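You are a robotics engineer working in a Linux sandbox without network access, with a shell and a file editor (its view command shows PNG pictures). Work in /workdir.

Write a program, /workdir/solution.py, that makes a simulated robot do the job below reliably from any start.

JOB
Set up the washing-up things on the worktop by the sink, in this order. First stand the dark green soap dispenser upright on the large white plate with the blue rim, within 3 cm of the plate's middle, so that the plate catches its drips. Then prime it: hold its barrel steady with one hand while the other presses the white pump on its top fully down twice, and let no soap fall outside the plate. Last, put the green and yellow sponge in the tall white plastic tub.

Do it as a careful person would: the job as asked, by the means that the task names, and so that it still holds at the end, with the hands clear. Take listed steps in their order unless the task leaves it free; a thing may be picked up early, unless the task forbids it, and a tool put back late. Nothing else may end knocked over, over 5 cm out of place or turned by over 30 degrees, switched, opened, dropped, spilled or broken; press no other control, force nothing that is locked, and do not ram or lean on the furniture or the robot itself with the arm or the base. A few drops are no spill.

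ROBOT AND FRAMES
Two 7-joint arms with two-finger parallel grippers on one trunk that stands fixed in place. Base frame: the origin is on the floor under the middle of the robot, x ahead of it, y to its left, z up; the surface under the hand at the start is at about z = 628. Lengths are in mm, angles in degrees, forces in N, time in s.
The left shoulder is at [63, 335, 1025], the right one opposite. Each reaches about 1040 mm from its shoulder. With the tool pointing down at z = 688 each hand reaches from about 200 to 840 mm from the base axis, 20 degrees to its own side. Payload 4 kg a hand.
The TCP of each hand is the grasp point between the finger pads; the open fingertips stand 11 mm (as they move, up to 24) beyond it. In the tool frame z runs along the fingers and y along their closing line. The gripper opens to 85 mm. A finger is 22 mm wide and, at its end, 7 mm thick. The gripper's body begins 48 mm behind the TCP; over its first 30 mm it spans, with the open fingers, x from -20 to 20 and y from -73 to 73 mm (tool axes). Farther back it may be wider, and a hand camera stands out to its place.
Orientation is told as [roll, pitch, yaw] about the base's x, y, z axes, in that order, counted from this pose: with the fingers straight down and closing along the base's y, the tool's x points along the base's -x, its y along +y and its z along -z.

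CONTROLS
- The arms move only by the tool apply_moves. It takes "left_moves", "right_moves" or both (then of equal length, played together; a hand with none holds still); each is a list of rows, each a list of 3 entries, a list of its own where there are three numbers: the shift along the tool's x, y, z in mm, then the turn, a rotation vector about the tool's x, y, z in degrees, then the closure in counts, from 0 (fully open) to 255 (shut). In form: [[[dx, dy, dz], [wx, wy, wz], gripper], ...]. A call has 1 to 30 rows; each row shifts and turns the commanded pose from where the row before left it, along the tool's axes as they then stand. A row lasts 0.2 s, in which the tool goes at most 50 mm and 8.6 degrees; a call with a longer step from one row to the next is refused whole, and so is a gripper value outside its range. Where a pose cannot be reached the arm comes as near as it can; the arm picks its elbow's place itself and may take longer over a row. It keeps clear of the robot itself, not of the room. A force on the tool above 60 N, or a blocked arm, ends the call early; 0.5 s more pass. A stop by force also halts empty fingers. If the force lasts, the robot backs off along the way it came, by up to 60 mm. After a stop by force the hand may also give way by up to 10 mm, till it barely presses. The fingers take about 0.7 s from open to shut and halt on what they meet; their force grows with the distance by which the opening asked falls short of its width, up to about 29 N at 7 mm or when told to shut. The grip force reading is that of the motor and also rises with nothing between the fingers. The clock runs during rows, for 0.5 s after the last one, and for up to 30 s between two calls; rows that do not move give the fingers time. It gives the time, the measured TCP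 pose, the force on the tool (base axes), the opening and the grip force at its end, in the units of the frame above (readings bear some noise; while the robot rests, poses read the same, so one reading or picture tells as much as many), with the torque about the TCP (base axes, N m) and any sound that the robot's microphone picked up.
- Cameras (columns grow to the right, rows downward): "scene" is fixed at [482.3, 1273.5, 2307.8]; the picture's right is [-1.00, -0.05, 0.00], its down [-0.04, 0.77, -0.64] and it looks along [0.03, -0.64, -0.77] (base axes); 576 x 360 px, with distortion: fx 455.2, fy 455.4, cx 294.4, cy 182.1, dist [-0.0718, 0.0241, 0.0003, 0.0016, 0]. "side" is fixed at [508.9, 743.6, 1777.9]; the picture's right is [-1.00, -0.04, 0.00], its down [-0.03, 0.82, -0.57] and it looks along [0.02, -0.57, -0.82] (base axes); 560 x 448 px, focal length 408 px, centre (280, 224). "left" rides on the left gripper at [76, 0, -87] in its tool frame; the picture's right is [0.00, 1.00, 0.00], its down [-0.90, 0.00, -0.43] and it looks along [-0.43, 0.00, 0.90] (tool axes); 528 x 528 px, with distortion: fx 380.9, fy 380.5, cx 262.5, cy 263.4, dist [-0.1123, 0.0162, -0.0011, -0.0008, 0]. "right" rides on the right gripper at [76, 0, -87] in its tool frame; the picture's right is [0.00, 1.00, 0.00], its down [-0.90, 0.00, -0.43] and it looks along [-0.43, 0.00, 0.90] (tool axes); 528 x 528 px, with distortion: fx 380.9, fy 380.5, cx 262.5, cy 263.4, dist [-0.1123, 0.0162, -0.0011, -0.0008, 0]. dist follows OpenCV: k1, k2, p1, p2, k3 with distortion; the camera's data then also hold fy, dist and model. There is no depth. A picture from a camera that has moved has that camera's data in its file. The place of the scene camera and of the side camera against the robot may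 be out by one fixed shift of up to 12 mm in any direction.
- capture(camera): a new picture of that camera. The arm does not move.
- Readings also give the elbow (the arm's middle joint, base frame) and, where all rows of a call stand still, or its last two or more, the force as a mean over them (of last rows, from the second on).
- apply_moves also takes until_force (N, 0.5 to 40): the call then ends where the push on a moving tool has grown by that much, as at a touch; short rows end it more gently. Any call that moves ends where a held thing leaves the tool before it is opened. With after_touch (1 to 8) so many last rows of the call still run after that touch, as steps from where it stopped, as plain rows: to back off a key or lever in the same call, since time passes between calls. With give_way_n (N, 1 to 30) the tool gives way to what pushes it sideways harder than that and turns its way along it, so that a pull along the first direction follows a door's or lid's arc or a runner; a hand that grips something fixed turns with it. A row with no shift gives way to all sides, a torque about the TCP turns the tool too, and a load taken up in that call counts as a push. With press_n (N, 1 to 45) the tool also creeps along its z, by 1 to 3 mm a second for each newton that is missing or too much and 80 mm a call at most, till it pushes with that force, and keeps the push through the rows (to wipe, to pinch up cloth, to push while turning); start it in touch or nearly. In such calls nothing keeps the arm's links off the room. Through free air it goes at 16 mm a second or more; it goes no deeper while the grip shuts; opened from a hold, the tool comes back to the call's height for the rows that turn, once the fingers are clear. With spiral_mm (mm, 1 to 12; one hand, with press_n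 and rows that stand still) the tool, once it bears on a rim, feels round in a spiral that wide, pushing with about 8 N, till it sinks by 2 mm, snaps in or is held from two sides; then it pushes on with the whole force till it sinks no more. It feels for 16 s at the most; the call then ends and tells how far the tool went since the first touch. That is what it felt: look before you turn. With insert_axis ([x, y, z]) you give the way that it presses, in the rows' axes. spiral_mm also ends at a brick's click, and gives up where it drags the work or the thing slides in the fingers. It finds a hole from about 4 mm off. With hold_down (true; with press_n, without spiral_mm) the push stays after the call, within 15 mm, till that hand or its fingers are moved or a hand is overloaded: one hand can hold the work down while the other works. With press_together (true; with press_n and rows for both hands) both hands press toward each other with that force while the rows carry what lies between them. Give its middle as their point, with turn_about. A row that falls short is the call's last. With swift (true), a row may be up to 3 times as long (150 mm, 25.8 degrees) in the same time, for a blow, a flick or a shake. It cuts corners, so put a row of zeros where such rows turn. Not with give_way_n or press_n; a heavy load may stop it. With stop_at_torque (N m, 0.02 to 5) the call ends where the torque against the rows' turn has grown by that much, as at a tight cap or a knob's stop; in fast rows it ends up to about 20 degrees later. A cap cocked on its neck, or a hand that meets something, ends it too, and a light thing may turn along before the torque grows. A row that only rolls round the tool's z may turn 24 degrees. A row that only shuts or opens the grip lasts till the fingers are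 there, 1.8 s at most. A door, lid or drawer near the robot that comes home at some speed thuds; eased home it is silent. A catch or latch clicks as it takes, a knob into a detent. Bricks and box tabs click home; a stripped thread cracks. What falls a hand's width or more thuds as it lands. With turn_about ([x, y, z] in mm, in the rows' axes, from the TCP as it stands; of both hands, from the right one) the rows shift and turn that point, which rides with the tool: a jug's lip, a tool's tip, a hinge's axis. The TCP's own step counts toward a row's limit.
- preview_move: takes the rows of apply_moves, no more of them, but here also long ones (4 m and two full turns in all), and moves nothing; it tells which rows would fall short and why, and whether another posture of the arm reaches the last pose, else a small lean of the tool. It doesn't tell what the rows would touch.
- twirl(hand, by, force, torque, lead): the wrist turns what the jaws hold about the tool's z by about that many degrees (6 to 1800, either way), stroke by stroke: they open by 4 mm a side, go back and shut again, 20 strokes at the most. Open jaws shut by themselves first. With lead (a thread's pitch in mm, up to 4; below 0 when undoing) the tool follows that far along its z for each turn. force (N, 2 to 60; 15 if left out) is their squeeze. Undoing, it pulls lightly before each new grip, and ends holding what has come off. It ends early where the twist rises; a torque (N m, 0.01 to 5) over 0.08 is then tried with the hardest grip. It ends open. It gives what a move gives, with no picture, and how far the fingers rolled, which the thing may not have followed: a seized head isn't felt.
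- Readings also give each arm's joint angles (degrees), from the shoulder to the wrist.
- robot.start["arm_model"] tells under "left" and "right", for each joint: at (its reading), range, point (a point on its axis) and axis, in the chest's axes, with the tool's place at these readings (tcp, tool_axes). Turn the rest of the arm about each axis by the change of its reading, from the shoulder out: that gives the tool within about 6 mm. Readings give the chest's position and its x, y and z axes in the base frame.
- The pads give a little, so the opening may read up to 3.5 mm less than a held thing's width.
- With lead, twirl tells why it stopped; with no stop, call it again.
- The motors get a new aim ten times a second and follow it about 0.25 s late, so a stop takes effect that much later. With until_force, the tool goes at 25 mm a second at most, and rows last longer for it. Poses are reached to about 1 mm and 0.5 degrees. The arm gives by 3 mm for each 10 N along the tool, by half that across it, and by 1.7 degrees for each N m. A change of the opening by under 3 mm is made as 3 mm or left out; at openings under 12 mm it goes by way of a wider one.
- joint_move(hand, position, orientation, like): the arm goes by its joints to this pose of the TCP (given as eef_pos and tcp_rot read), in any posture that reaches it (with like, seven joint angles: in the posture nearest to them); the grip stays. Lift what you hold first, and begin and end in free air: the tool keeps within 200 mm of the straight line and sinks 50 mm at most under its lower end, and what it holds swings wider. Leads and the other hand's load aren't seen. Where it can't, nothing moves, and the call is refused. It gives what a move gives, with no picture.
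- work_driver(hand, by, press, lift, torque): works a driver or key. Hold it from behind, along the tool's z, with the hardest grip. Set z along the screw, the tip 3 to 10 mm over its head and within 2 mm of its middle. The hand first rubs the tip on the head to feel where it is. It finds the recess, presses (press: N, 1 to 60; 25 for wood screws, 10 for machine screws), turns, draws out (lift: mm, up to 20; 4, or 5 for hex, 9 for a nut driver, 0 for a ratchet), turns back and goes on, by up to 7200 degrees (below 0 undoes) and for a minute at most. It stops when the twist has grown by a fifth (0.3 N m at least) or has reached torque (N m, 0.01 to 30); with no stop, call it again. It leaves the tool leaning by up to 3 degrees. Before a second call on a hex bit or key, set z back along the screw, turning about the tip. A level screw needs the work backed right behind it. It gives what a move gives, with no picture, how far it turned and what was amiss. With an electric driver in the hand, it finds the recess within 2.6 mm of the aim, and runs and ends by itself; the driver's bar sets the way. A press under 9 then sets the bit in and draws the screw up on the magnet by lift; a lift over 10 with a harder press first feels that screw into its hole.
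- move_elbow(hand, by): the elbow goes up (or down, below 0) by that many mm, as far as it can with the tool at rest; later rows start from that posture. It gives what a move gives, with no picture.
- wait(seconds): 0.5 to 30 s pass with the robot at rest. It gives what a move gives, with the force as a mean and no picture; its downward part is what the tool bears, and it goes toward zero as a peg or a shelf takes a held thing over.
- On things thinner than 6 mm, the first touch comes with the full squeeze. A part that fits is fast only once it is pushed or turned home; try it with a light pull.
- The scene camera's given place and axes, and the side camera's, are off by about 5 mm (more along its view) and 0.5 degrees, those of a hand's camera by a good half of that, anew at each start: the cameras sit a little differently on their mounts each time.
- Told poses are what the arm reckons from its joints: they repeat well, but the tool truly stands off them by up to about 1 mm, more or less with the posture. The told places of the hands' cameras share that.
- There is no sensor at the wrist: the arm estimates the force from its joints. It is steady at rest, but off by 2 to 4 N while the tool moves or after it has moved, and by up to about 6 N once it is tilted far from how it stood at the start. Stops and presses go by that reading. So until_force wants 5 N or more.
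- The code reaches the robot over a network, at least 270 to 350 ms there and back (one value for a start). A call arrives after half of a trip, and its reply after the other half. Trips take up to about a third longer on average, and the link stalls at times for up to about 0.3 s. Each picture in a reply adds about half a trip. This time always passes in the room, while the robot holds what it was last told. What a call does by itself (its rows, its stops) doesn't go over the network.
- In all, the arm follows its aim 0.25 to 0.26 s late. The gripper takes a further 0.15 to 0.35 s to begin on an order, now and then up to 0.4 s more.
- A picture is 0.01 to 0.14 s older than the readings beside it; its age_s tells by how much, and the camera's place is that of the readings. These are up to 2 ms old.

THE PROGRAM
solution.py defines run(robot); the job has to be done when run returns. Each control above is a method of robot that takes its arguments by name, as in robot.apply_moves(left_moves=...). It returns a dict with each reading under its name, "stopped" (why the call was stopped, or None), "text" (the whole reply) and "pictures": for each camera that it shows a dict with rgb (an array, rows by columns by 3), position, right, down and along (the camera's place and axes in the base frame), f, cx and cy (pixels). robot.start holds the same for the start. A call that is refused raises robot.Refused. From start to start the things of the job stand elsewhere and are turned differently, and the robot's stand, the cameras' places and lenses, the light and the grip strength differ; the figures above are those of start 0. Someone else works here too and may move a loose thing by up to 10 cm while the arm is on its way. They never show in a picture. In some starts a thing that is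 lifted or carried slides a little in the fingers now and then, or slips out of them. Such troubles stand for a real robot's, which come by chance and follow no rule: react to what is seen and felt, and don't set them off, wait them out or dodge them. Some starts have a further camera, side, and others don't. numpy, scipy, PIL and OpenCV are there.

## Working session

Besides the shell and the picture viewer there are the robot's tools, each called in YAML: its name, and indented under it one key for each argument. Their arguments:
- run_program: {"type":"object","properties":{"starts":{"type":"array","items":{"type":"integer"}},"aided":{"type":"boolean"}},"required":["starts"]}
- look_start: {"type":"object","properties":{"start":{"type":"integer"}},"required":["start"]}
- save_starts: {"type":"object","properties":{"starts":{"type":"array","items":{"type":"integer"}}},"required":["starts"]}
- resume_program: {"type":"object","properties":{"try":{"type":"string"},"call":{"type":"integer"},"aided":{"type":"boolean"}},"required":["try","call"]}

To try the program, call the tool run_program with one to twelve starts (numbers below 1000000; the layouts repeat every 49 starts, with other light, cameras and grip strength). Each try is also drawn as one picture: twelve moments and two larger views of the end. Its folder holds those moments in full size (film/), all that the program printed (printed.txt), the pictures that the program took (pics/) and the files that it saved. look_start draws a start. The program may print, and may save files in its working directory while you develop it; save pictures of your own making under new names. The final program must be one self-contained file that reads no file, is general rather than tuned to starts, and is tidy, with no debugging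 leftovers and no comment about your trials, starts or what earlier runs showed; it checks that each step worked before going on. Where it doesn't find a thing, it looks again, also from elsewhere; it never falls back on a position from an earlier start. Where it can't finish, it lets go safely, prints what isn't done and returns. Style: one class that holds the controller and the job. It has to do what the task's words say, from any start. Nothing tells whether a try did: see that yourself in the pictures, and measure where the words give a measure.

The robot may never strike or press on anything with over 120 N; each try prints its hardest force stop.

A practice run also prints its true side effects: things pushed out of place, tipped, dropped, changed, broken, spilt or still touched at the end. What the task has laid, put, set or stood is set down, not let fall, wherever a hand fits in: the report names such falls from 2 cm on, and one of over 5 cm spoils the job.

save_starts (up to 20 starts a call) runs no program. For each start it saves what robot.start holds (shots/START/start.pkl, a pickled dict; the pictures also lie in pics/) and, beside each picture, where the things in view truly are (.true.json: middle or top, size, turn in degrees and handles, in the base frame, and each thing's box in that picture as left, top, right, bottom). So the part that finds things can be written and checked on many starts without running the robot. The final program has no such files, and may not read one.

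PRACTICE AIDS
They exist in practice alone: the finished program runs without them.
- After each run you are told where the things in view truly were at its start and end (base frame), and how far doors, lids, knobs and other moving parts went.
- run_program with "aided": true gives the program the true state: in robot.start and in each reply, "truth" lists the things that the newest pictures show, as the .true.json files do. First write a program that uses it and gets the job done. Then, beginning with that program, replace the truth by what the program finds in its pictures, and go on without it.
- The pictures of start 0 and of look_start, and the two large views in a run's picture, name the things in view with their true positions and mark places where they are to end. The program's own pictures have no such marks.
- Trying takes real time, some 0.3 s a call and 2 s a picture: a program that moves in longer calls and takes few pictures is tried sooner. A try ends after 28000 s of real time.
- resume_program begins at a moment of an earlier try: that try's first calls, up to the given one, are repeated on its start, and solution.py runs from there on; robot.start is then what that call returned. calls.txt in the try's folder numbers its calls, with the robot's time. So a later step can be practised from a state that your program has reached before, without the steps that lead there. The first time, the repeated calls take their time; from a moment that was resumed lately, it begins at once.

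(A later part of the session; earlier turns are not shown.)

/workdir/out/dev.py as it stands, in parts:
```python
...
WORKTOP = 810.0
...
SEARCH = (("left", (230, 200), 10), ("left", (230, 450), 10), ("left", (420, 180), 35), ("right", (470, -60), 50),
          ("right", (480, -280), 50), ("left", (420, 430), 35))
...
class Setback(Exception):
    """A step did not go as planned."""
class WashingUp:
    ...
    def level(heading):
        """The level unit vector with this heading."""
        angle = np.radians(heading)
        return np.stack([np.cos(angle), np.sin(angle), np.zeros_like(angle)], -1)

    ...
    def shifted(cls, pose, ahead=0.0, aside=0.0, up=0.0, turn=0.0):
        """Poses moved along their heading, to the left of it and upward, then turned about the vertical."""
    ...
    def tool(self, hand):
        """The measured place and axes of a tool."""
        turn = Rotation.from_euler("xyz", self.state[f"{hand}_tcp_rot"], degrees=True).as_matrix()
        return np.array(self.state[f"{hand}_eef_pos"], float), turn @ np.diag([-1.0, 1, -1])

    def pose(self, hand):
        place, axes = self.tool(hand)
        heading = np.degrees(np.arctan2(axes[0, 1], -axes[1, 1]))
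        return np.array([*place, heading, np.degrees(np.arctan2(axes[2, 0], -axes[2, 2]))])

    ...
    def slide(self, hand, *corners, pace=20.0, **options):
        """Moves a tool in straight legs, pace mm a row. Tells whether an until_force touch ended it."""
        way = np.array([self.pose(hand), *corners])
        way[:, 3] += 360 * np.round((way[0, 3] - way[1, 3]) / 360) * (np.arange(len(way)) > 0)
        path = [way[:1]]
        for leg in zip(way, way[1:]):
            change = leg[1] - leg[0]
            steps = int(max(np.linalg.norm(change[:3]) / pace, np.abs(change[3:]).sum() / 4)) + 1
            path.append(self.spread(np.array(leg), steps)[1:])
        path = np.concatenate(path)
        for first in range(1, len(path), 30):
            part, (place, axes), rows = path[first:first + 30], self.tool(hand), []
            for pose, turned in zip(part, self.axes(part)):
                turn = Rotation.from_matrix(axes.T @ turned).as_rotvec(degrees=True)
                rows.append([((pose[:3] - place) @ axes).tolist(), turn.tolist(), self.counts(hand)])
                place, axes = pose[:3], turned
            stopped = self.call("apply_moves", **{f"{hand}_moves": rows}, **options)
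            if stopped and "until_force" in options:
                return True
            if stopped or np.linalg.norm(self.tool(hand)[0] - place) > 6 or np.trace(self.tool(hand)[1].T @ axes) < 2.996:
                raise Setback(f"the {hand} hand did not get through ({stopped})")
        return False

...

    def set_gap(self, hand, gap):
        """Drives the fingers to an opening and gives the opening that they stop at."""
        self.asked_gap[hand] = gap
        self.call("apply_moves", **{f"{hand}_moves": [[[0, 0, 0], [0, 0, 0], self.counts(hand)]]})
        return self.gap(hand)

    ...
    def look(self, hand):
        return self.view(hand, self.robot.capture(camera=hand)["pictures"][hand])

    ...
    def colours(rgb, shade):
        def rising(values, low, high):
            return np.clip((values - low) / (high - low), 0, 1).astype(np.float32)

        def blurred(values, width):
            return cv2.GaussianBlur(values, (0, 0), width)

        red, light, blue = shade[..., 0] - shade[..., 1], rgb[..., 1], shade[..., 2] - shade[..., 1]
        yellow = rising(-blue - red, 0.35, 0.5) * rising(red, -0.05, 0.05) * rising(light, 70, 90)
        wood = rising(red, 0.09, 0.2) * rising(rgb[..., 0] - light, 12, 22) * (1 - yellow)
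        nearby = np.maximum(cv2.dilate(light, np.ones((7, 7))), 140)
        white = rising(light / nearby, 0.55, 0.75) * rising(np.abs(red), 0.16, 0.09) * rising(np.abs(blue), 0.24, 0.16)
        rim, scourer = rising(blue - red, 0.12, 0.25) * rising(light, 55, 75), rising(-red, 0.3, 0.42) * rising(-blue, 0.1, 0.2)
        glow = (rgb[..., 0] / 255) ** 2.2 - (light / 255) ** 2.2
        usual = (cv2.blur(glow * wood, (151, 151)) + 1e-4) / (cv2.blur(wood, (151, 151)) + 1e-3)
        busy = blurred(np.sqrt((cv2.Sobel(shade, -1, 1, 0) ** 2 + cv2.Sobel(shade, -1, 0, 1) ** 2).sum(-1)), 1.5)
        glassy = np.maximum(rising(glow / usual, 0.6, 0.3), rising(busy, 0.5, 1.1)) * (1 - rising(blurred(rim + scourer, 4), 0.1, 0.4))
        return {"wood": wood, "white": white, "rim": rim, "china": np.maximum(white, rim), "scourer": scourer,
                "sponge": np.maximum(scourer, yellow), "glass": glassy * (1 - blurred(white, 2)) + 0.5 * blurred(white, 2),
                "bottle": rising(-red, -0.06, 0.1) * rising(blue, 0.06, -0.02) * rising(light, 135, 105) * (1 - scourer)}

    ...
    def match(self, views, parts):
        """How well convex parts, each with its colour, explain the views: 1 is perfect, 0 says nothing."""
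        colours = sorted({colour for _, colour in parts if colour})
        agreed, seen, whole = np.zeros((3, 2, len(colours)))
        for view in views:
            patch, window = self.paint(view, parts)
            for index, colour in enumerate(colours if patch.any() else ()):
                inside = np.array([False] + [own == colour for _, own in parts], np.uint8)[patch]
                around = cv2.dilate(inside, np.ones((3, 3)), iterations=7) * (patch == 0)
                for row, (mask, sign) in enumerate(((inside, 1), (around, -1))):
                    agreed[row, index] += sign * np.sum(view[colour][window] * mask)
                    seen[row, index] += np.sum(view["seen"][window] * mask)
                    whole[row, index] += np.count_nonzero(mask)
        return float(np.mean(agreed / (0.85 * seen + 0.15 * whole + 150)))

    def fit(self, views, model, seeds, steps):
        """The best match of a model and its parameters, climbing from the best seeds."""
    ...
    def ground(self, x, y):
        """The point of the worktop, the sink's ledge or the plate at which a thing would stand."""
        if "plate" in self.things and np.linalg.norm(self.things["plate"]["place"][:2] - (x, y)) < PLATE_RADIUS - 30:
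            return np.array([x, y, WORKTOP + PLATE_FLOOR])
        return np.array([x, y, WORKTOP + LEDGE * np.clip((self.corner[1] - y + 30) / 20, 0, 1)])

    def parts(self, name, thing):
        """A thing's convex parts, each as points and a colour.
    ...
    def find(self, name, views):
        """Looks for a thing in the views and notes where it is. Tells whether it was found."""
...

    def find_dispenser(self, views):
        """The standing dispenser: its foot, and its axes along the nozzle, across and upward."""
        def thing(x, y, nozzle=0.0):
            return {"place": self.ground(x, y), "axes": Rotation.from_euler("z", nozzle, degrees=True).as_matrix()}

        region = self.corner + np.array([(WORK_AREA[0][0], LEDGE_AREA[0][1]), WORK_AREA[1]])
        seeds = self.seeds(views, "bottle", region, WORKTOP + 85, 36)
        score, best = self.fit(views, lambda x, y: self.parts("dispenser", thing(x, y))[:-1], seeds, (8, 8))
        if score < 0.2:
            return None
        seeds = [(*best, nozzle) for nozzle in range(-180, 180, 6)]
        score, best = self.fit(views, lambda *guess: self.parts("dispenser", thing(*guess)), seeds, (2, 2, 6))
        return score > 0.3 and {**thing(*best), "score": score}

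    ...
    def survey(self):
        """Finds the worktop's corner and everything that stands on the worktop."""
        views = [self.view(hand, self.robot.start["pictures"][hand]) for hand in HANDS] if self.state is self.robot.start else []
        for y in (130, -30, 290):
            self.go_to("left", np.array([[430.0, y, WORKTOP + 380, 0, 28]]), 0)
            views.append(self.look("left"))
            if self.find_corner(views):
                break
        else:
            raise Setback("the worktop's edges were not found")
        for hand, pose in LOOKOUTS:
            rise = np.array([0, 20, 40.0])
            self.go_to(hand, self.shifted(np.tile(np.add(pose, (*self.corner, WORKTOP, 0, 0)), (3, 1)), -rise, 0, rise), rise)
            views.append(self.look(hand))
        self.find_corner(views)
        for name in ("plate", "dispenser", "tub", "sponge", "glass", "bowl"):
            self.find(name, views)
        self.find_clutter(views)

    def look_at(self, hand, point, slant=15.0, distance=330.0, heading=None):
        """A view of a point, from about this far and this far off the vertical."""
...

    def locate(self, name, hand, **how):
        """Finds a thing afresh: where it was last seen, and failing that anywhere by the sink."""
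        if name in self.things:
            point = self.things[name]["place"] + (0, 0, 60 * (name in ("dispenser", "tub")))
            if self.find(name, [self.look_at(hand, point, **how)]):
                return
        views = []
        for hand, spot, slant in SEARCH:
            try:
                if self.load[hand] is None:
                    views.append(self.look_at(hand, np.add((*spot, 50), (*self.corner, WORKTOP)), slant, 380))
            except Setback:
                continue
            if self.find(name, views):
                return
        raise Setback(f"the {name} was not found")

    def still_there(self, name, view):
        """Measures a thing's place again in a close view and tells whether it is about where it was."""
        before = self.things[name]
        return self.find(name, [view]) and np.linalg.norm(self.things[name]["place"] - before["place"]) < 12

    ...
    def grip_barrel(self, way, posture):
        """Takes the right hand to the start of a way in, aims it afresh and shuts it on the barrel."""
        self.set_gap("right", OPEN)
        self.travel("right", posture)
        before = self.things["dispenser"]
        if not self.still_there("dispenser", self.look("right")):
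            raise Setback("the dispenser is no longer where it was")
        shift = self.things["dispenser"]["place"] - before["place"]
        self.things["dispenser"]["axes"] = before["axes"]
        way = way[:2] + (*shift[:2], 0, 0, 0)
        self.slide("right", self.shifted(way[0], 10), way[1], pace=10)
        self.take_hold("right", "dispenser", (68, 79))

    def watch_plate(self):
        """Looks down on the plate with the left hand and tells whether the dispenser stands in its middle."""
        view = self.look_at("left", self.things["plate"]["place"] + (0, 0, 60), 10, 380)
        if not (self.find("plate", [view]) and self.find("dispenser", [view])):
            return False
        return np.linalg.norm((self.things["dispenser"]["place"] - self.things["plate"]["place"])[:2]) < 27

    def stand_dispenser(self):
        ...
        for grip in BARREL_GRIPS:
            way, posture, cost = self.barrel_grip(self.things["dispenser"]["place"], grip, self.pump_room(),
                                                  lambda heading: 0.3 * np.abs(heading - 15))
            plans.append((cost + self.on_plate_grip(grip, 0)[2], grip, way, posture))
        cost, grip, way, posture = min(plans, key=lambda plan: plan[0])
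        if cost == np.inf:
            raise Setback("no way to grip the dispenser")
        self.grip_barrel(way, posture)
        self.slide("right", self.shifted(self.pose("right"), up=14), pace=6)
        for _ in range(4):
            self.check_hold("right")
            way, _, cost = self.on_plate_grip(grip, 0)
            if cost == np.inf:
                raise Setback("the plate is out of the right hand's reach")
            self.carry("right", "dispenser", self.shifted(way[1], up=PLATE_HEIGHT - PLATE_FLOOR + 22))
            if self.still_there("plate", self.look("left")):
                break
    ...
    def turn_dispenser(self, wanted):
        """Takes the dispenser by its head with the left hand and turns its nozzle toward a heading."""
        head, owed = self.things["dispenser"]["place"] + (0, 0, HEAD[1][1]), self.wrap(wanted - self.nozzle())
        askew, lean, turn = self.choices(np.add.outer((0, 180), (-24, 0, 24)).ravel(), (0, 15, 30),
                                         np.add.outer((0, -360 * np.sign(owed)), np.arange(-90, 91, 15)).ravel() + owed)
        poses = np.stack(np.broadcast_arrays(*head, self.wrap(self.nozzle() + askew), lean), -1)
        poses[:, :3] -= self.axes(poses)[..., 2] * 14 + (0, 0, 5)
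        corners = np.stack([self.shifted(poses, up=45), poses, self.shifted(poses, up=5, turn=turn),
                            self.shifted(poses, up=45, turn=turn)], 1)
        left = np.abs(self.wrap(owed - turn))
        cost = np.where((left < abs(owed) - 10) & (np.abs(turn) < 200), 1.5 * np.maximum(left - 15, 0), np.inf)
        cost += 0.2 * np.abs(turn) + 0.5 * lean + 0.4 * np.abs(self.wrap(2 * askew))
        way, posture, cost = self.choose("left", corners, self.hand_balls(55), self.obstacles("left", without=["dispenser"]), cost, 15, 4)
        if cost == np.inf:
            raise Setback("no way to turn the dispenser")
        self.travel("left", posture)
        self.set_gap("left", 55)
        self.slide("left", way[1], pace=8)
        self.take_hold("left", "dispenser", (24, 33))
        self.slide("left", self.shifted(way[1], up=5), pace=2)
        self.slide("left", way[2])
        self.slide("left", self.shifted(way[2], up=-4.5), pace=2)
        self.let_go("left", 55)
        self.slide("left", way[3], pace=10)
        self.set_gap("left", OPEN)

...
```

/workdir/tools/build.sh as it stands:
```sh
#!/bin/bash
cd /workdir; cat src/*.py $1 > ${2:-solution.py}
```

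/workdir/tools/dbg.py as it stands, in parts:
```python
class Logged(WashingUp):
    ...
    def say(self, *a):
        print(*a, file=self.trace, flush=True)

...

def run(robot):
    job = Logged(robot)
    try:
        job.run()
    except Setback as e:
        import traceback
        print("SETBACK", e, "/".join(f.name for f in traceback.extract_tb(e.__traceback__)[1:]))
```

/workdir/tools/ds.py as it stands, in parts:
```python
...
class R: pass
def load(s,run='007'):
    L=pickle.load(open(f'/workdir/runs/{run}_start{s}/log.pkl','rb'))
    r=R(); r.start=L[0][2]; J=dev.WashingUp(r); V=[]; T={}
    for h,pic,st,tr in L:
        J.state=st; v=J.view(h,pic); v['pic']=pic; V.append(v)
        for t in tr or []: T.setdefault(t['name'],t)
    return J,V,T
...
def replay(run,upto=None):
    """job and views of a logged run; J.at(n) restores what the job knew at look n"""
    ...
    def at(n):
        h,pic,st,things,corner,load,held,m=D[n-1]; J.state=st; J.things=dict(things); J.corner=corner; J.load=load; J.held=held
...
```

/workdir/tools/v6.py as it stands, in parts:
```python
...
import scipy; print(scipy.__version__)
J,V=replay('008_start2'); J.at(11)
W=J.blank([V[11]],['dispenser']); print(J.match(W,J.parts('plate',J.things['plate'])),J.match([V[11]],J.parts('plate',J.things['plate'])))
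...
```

View /workdir/out/a.png

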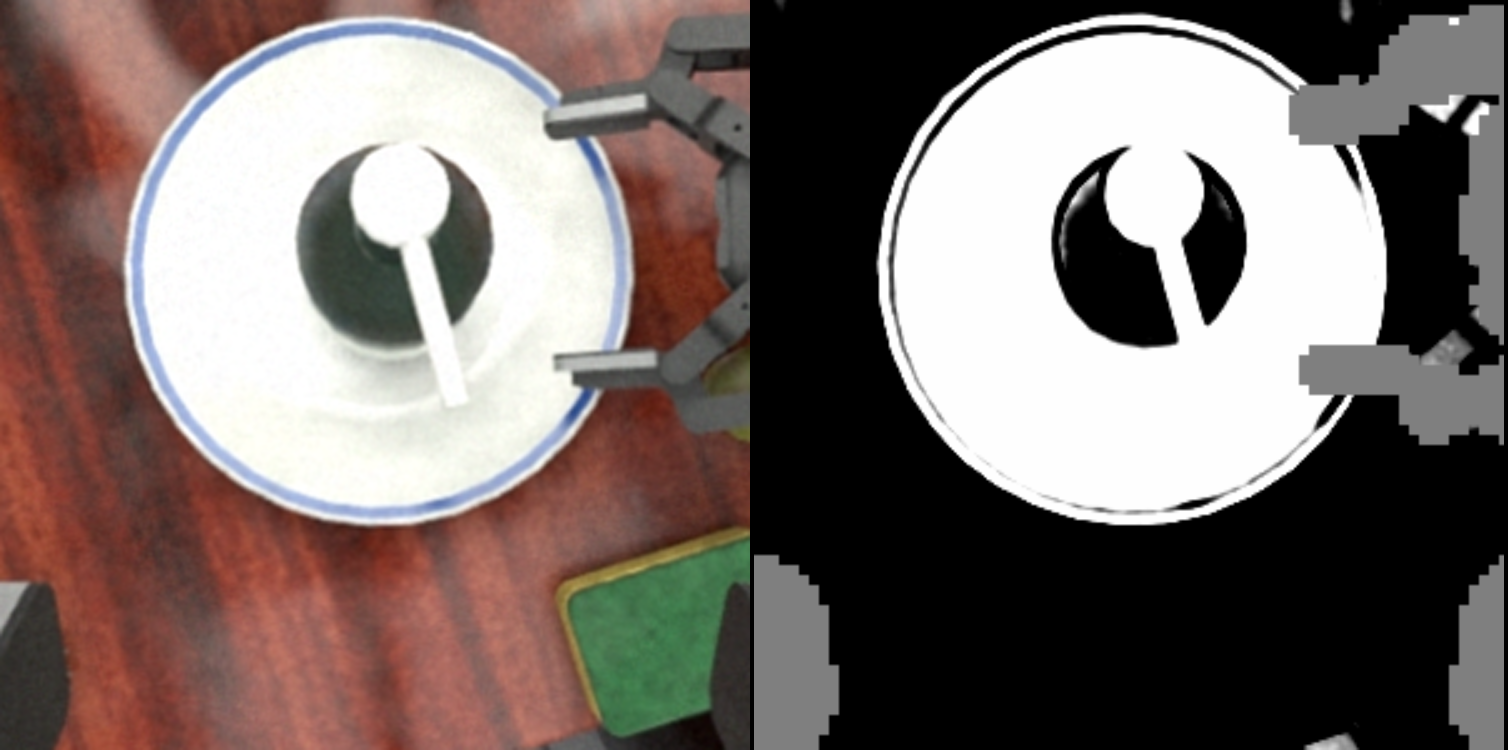

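```bash
cd /workdir; python - <<'E'
import re
def sub(f,a,b,n=1):
    s=open(f).read(); assert s.count(a)>=1,(f,a); open(f,'w').write(s.replace(a,b) if n==0 else s.replace(a,b,n))
sub('src/40_see.py','''                inside = np.array([False] + [own == colour for _, own in parts], np.uint8)[patch]
                around = cv2.dilate(inside, np.ones((3, 3)), iterations=7) * (patch == 0)''','''                inside = np.array([False] + [own == colour for _, own in parts], np.uint8)[patch]
                around = cv2.dilate(inside, np.ones((3, 3)), iterations=7) * background[patch]''')
sub('src/40_see.py','''        colours = sorted({colour for _, colour in parts if colour})
''','''        colours = sorted({colour for _, colour in parts} - {None, "background"})
        background = np.array([True] + [colour == "background" for _, colour in parts])
''')
sub('src/40_see.py','''"china": np.maximum(white, rim), "scourer": scourer,''','''"china": np.maximum(white, rim), "dark": 1 - np.maximum(white, rim),''')
sub('src/40_see.py','''"white": white, "rim": rim, ''','''"white": white, ''')
sub('src/45_find.py','''    def find_dispenser(self, views):
        """The standing dispenser: its foot, and its axes along the nozzle, across and upward."""
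        def thing(x, y, nozzle=0.0):
            return {"place": self.ground(x, y), "axes": Rotation.from_euler("z", nozzle, degrees=True).as_matrix()}

''','''    def standing(self, x, y, nozzle=0.0):
        """A standing dispenser: its foot, and its axes along the nozzle, across and upward."""
        return {"place": self.ground(x, y), "axes": Rotation.from_euler("z", nozzle, degrees=True).as_matrix()}

    def find_on_plate(self, view):
        """The dispenser from above: a dark barrel on the white plate, crossed by the white pump."""
        def model(*guess):
            return [(points, "background" if colour == "white" else "dark")
                    for points, colour in self.parts("dispenser", self.standing(*guess))]

        middle = self.things["plate"]["place"][:2]
        seeds = self.seeds([view], "dark", (middle - 45, middle + 45), WORKTOP + 80, 40)
        best = self.fit([view], lambda x, y: model(x, y)[:-1], seeds, (6, 6))[1]
        if best is None:
            return None
        score, best = self.fit([view], model, [(*best, nozzle) for nozzle in range(-180, 180, 6)], (2, 2, 6))
        return score > 0.7 and {**self.standing(*best), "score": score}

    def find_dispenser(self, views):
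        thing = self.standing
''')
sub('src/30_move.py','> 6 or np.trace(self.tool(hand)[1].T @ axes) < 2.996','> 12 or np.trace(self.tool(hand)[1].T @ axes) < 2.992')
sub('src/50_job.py','''        for name in ("plate", "dispenser", "tub", "sponge", "glass", "bowl"):
            self.find(name, views)
''','''        names = ("plate", "dispenser", "tub", "sponge", "glass", "bowl")
        missing = [name for name in names if not self.find(name, views)]
        for view in self.search() if missing else ():
            views.append(view)
            missing = [name for name in missing if not self.find(name, views)]
            if not missing:
                break
''')
sub('src/50_job.py','''    def locate(self, name, hand, **how):''','''    def search(self):
        """Views of the worktop and the sink's ledge from further places, one by one."""
        for hand, spot, slant in SEARCH:
            try:
                if self.load[hand] is None:
                    yield self.look_at(hand, np.add((*spot, 50), (*self.corner, WORKTOP)), slant, 380)
            except Setback:
                continue

    def locate(self, name, hand, **how):''')
sub('src/50_job.py','''        for hand, spot, slant in SEARCH:
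            try:
                if self.load[hand] is None:
                    views.append(self.look_at(hand, np.add((*spot, 50), (*self.corner, WORKTOP)), slant, 380))
            except Setback:
                continue
            if self.find(name, views):''','''        for view in self.search():
            views.append(view)
            if self.find(name, views):''')
sub('src/50_job.py','''        if not self.still_there("dispenser", self.look("right")):
            raise Setback("the dispenser is no longer where it was")
        shift = self.things["dispenser"]["place"] - before["place"]
        self.things["dispenser"]["axes"] = before["axes"]
        way = way[:2] + (*shift[:2], 0, 0, 0)
''','''        if not self.still_there("dispenser", self.look("right"), 20):
            raise Setback("the dispenser is no longer where it was")
        across = self.level(way[0, 3] + 90)
        shift = across * ((self.things["dispenser"]["place"] - before["place"]) @ across)
        self.things["dispenser"] = {**before, "place": before["place"] + shift}
        way = way[:2] + (*shift, 0, 0)
''')
sub('src/50_job.py','def still_there(self, name, view):','def still_there(self, name, view, within=12):')
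sub('src/50_job.py','''before["place"]) < 12''','''before["place"]) < within''')
sub('src/50_job.py','''        view = self.look_at("left", self.things["plate"]["place"] + (0, 0, 60), 10, 380)
        if not (self.find("plate", [view]) and self.find("dispenser", [view])):
            return False
''','''        view = self.look_at("left", self.things["plate"]["place"] + (0, 0, 60), 0, 380)
        found = self.find("plate", [view]) and self.find_on_plate(view)
        if not found:
            return False
        self.things["dispenser"] = found
''')
sub('src/50_job.py','self.shifted(self.pose("right"), up=14), pace=6','self.shifted(self.pose("right"), up=20), pace=6')
sub('src/50_job.py','self.shifted(poses, up=5, turn=turn)','self.shifted(poses, up=7, turn=turn)')
sub('src/50_job.py','self.shifted(way[1], up=5), pace=2','self.shifted(way[1], up=8), pace=2')
sub('src/50_job.py','self.shifted(way[2], up=-4.5), pace=2','self.shifted(way[2], up=-7), pace=2')
sub('tools/dbg.py','''def run(robot):''','''    def find_on_plate(self, view):
        t = super().find_on_plate(view)
        self.say("  on plate", t and (t["place"], round(t["score"], 2), round(np.degrees(np.arctan2(*t["axes"][1::-1, 0])))))
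        return t


def run(robot):''')
sub('tools/off.py','''    def set_gap(''','''    def find_on_plate(s,v): return s.things['dispenser']
    def set_gap(''')
E
tools/build.sh "" out/dev.py; tools/build.sh tools/dbg.py; cd tools; python - <<'E'
from ds import *
J,V=replay('008_start2'); J.at(11)
v=V[11]; print(J.find('plate',[v]),J.things['plate']); t=time.time(); f=J.find_on_plate(v); print(f,time.time()-t, np.degrees(np.arctan2(*f['axes'][1::-1,0])))
E
cd ..; python tools/off.py 2 5 9
```

```text
True {'place': array([479.9, 199.9, 810. ]), 'score': np.float64(0.9374758785259817)}
{'place': array([479.9, 194.5, 818. ]), 'axes': array([[-1. , -0.1,  0. ],
       [ 0.1, -1. ,  0. ],
       [ 0. ,  0. ,  1. ]]), 'score': np.float64(0.7019537218800564)} 0.18192267417907715 176.64065110111116
2 ok 82 6s dis[-15 70] >[70 70] dis[-7 0] >[-95  0] dis[70 70] P[0 0] >[70 70] spo[90 -10] >[868 90 80] spo[0 0] >[908 -0  0]
5 ok 73 5s dis[-25 87] >[35 87] dis[90 70] P[0 0] >[90 70] spo[69 -20] >[870 -60 70] spo[-150  12] >[908  0 12]
9 FAIL no way to take the sponge into the tub @stow_sponge/put_sponge_in_tub 59 4s dis[15 87] >[40 87] dis[45 70] P[0 0] >[45 70] spo[9 -20] >[870 75 70]
```

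```bash
cd /workdir; sed -i 's/return score > 0.7 and {\*\*self.standing/return score > 0.5 and {**self.standing/' src/45_find.py; tools/build.sh "" out/dev.py; tools/build.sh tools/dbg.py; (python tools/off.py > out/off.txt 2>&1 &)
```

```text
(no output)
```

run_program:
  starts: [2,5,21]

```text
start 2: the program ran to its end; ended at 200 s after 90 calls; force stops 0; side effects: sponge is still touched; picture: runs/009_start2/film.png
truly, at the start (base frame, mm): dish soap dispenser middle [783.0, -209.0, 875.0], turned 178.0 degrees; dinner plate middle [479.0, 200.0, 824.0], turned -90.0 degrees; soap pump middle [783.0, -200.0, 965.0], slid to -0.0 (shut 0.0, open 14.0); sponge middle [289.0, 120.0, 826.0]; white tub middle [686.0, 221.0, 875.0], turned 158.0 degrees; muddy lime middle [379.0, 60.0, 829.0], turned -90.0 degrees; sink tap spout middle [692.0, -562.0, 1154.0], turned to 0.0 degrees (shut 0.0, open 60.0); muddy lime middle [329.0, 0.0, 828.0], turned -90.0 degrees; tall glass middle [609.0, -31.0, 868.0], turned -90.0 degrees; dish brush middle [350.0, 510.0, 830.0], turned -85.0 degrees
truly, at the end (base frame, mm): dish soap dispenser middle [478.0, 199.0, 879.0], turned -136.0 degrees; dinner plate middle [479.0, 200.0, 824.0], turned -90.0 degrees; soap pump middle [472.0, 206.0, 969.0], slid to -0.0 (shut 0.0, open 14.0); sponge middle [619.0, 345.0, 880.0]; white tub middle [686.0, 221.0, 875.0], turned 158.0 degrees; opened fish sauce bottle middle [720.0, 610.0, 910.0], turned -90.0 degrees; dish brush middle [350.0, 510.0, 830.0], turned -85.0 degrees; top window-side drawer middle [435.0, 262.0, 608.0], slid to -0.0 (shut 0.0, open 360.0); muddy lime middle [329.0, 0.0, 828.0], turned -90.0 degrees; mung bean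 jar lid middle [710.0, 730.0, 915.0], turned -90.0 degrees; mung bean jar middle [710.0, 730.0, 865.0], turned -90.0 degrees; muddy lime middle [379.0, 60.0, 829.0], turned -90.0 degrees; tall glass middle [609.0, -31.0, 868.0], turned -90.0 degrees; bag of lemons middle [744.0, -298.0, 1236.0], turned -90.0 degrees; bag of chayote middle [745.0, -120.0, 1234.0], turned -90.0 degrees
truly, parts that move: soap pump slides from 0 (shut) to 14 (open) mm: -0 at the start, -0 to 14 on the way, -0 at the end; sink tap spout turns from 0 (shut) to 60 (open) degrees: 0 at the start, 0 to 0 on the way, 0 at the end; sink tap lever turns from 0 (shut) to 40 (open) degrees: -0 at the start, -0 to -0 on the way, -0 at the end; top window-side drawer slides from 0 (shut) to 360 (open) mm: -0 at the start, -0 to -0 on the way, -0 at the end
pump 12.0 6.8 11.8
pump 15.0 8.4 13.9
pump 18.0 10.4 15.7
pump 21.0 11.9 17.3
pump 24.0 13.4 18.9
pump 27.0 14.9 22.4
pump 30.0 14.9 28.4
pump 33.0 15.0 33.2
pump 36.0 15.0 39.4
pump 39.0 15.0 44.2
pump 12.0 6.7 10.4
pump 15.0 8.7 13.3
pump 18.0 10.8 15.4
pump 21.0 12.1 17.2
pump 24.0 13.8 19.4
pump 27.0 14.7 22.9
pump 30.0 14.7 28.9
pump 33.0 14.8 34.3
pump 36.0 14.8 39.7
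pump 39.0 14.8 44.9
SETBACK the sponge slipped out of the left hand run/stow_sponge/stand_sponge/check_hold

start 5: the program ran to its end; ended at 58 s after 23 calls; force stops 0; side effects: soap is still touched; picture: runs/009_start5/film.png
truly, at the start (base frame, mm): dish soap dispenser middle [838.0, -295.0, 875.0], turned 170.0 degrees; dinner plate middle [570.0, 435.0, 824.0], turned -90.0 degrees; soap pump middle [840.0, -286.0, 965.0], slid to -0.0 (shut 0.0, open 14.0); sponge middle [377.0, 441.0, 826.0]; white tub middle [793.0, 351.0, 875.0], turned 38.0 degrees; muddy lime middle [420.0, 235.0, 828.0], turned -90.0 degrees; sink tap spout middle [742.0, -412.0, 1154.0], turned to 0.0 degrees (shut 0.0, open 60.0); muddy lime middle [470.0, 295.0, 829.0], turned -90.0 degrees
truly, at the end (base frame, mm): dish soap dispenser middle [833.0, -295.0, 882.0], turned 170.0 degrees; dinner plate middle [570.0, 435.0, 824.0], turned -90.0 degrees; soap pump middle [841.0, -288.0, 972.0], slid to -0.0 (shut 0.0, open 14.0); sponge middle [377.0, 441.0, 826.0]; white tub middle [793.0, 351.0, 875.0], turned 38.0 degrees; sink tap lever middle [837.0, -414.0, 883.0], turned to -0.0 degrees (shut 0.0, open 40.0); rice bowl middle [815.0, -182.0, 842.0], turned -90.0 degrees; sink tap spout middle [742.0, -412.0, 1154.0], turned to 0.0 degrees (shut 0.0, open 60.0); bag of lemons middle [794.0, -148.0, 1236.0], turned -90.0 degrees; muddy lime middle [470.0, 295.0, 829.0], turned -90.0 degrees; muddy lime middle [420.0, 235.0, 828.0], turned -90.0 degrees; noodle bowl middle [660.0, -93.0, 668.0], turned -90.0 degrees; soap tub middle [892.0, -660.0, 975.0], turned -90.0 degrees; dish brush middle [400.0, 660.0, 830.0], turned -85.0 degrees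; bag of chayote middle [795.0, 30.0, 1234.0], turned -90.0 degrees; tall glass middle [700.0, 204.0, 868.0], turned -90.0 degrees
truly, parts that move: soap pump slides from 0 (shut) to 14 (open) mm: -0 at the start, -0 to -0 on the way, -0 at the end; sink tap spout turns from 0 (shut) to 60 (open) degrees: 0 at the start, 0 to 0 on the way, 0 at the end; sink tap lever turns from 0 (shut) to 40 (open) degrees: -0 at the start, -0 to -0 on the way, -0 at the end
SETBACK the right hand did not get through (None) run/stand_dispenser/slide

start 21: the program ran to its end; ended at 74 s after 26 calls; force stops 0; side effects: soap is still touched; picture: runs/009_start21/film.png
truly, at the start (base frame, mm): dish soap dispenser middle [832.0, -96.0, 875.0], turned 151.0 degrees; dinner plate middle [755.0, 411.0, 824.0], turned 160.0 degrees; soap pump middle [837.0, -88.0, 965.0], slid to -0.0 (shut 0.0, open 14.0); sponge middle [486.0, 372.0, 826.0]; white tub middle [805.0, 181.0, 875.0], turned -90.0 degrees; muddy lime middle [420.0, 201.0, 828.0], turned -90.0 degrees; muddy lime middle [470.0, 261.0, 829.0], turned -90.0 degrees; bag of chayote middle [795.0, -70.0, 1234.0], turned -90.0 degrees
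truly, at the end (base frame, mm): dish soap dispenser middle [737.0, 391.0, 890.0], turned -179.0 degrees; dinner plate middle [755.0, 411.0, 824.0], turned 160.0 degrees; soap pump middle [739.0, 403.0, 980.0], slid to -0.0 (shut 0.0, open 14.0); sponge middle [486.0, 372.0, 826.0]; white tub middle [805.0, 181.0, 875.0], turned -90.0 degrees; tall glass middle [700.0, 170.0, 868.0], turned -90.0 degrees; opened fish sauce bottle middle [770.0, 660.0, 910.0], turned -90.0 degrees; opened fish sauce bottle cap middle [770.0, 660.0, 1004.0], turned -90.0 degrees; muddy lime middle [470.0, 261.0, 829.0], turned -90.0 degrees; dish brush middle [400.0, 560.0, 830.0], turned -85.0 degrees; muddy lime middle [420.0, 201.0, 828.0], turned -90.0 degrees; top window-side drawer middle [485.0, 312.0, 608.0], slid to -0.0 (shut 0.0, open 360.0); mung bean jar lid middle [760.0, 780.0, 915.0], turned -90.0 degrees; mung bean jar middle [760.0, 780.0, 865.0], turned -90.0 degrees
truly, parts that move: soap pump slides from 0 (shut) to 14 (open) mm: -0 at the start, -0 to -0 on the way, -0 at the end; sink tap spout turns from 0 (shut) to 60 (open) degrees: 0 at the start, 0 to 0 on the way, 0 at the end; sink tap lever turns from 0 (shut) to 40 (open) degrees: -0 at the start, -0 to -0 on the way, -0 at the end; top window-side drawer slides from 0 (shut) to 360 (open) mm: -0 at the start, -0 to -0 on the way, -0 at the end
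SETBACK the right hand did not get through (None) run/stand_dispenser/carry/slide
```

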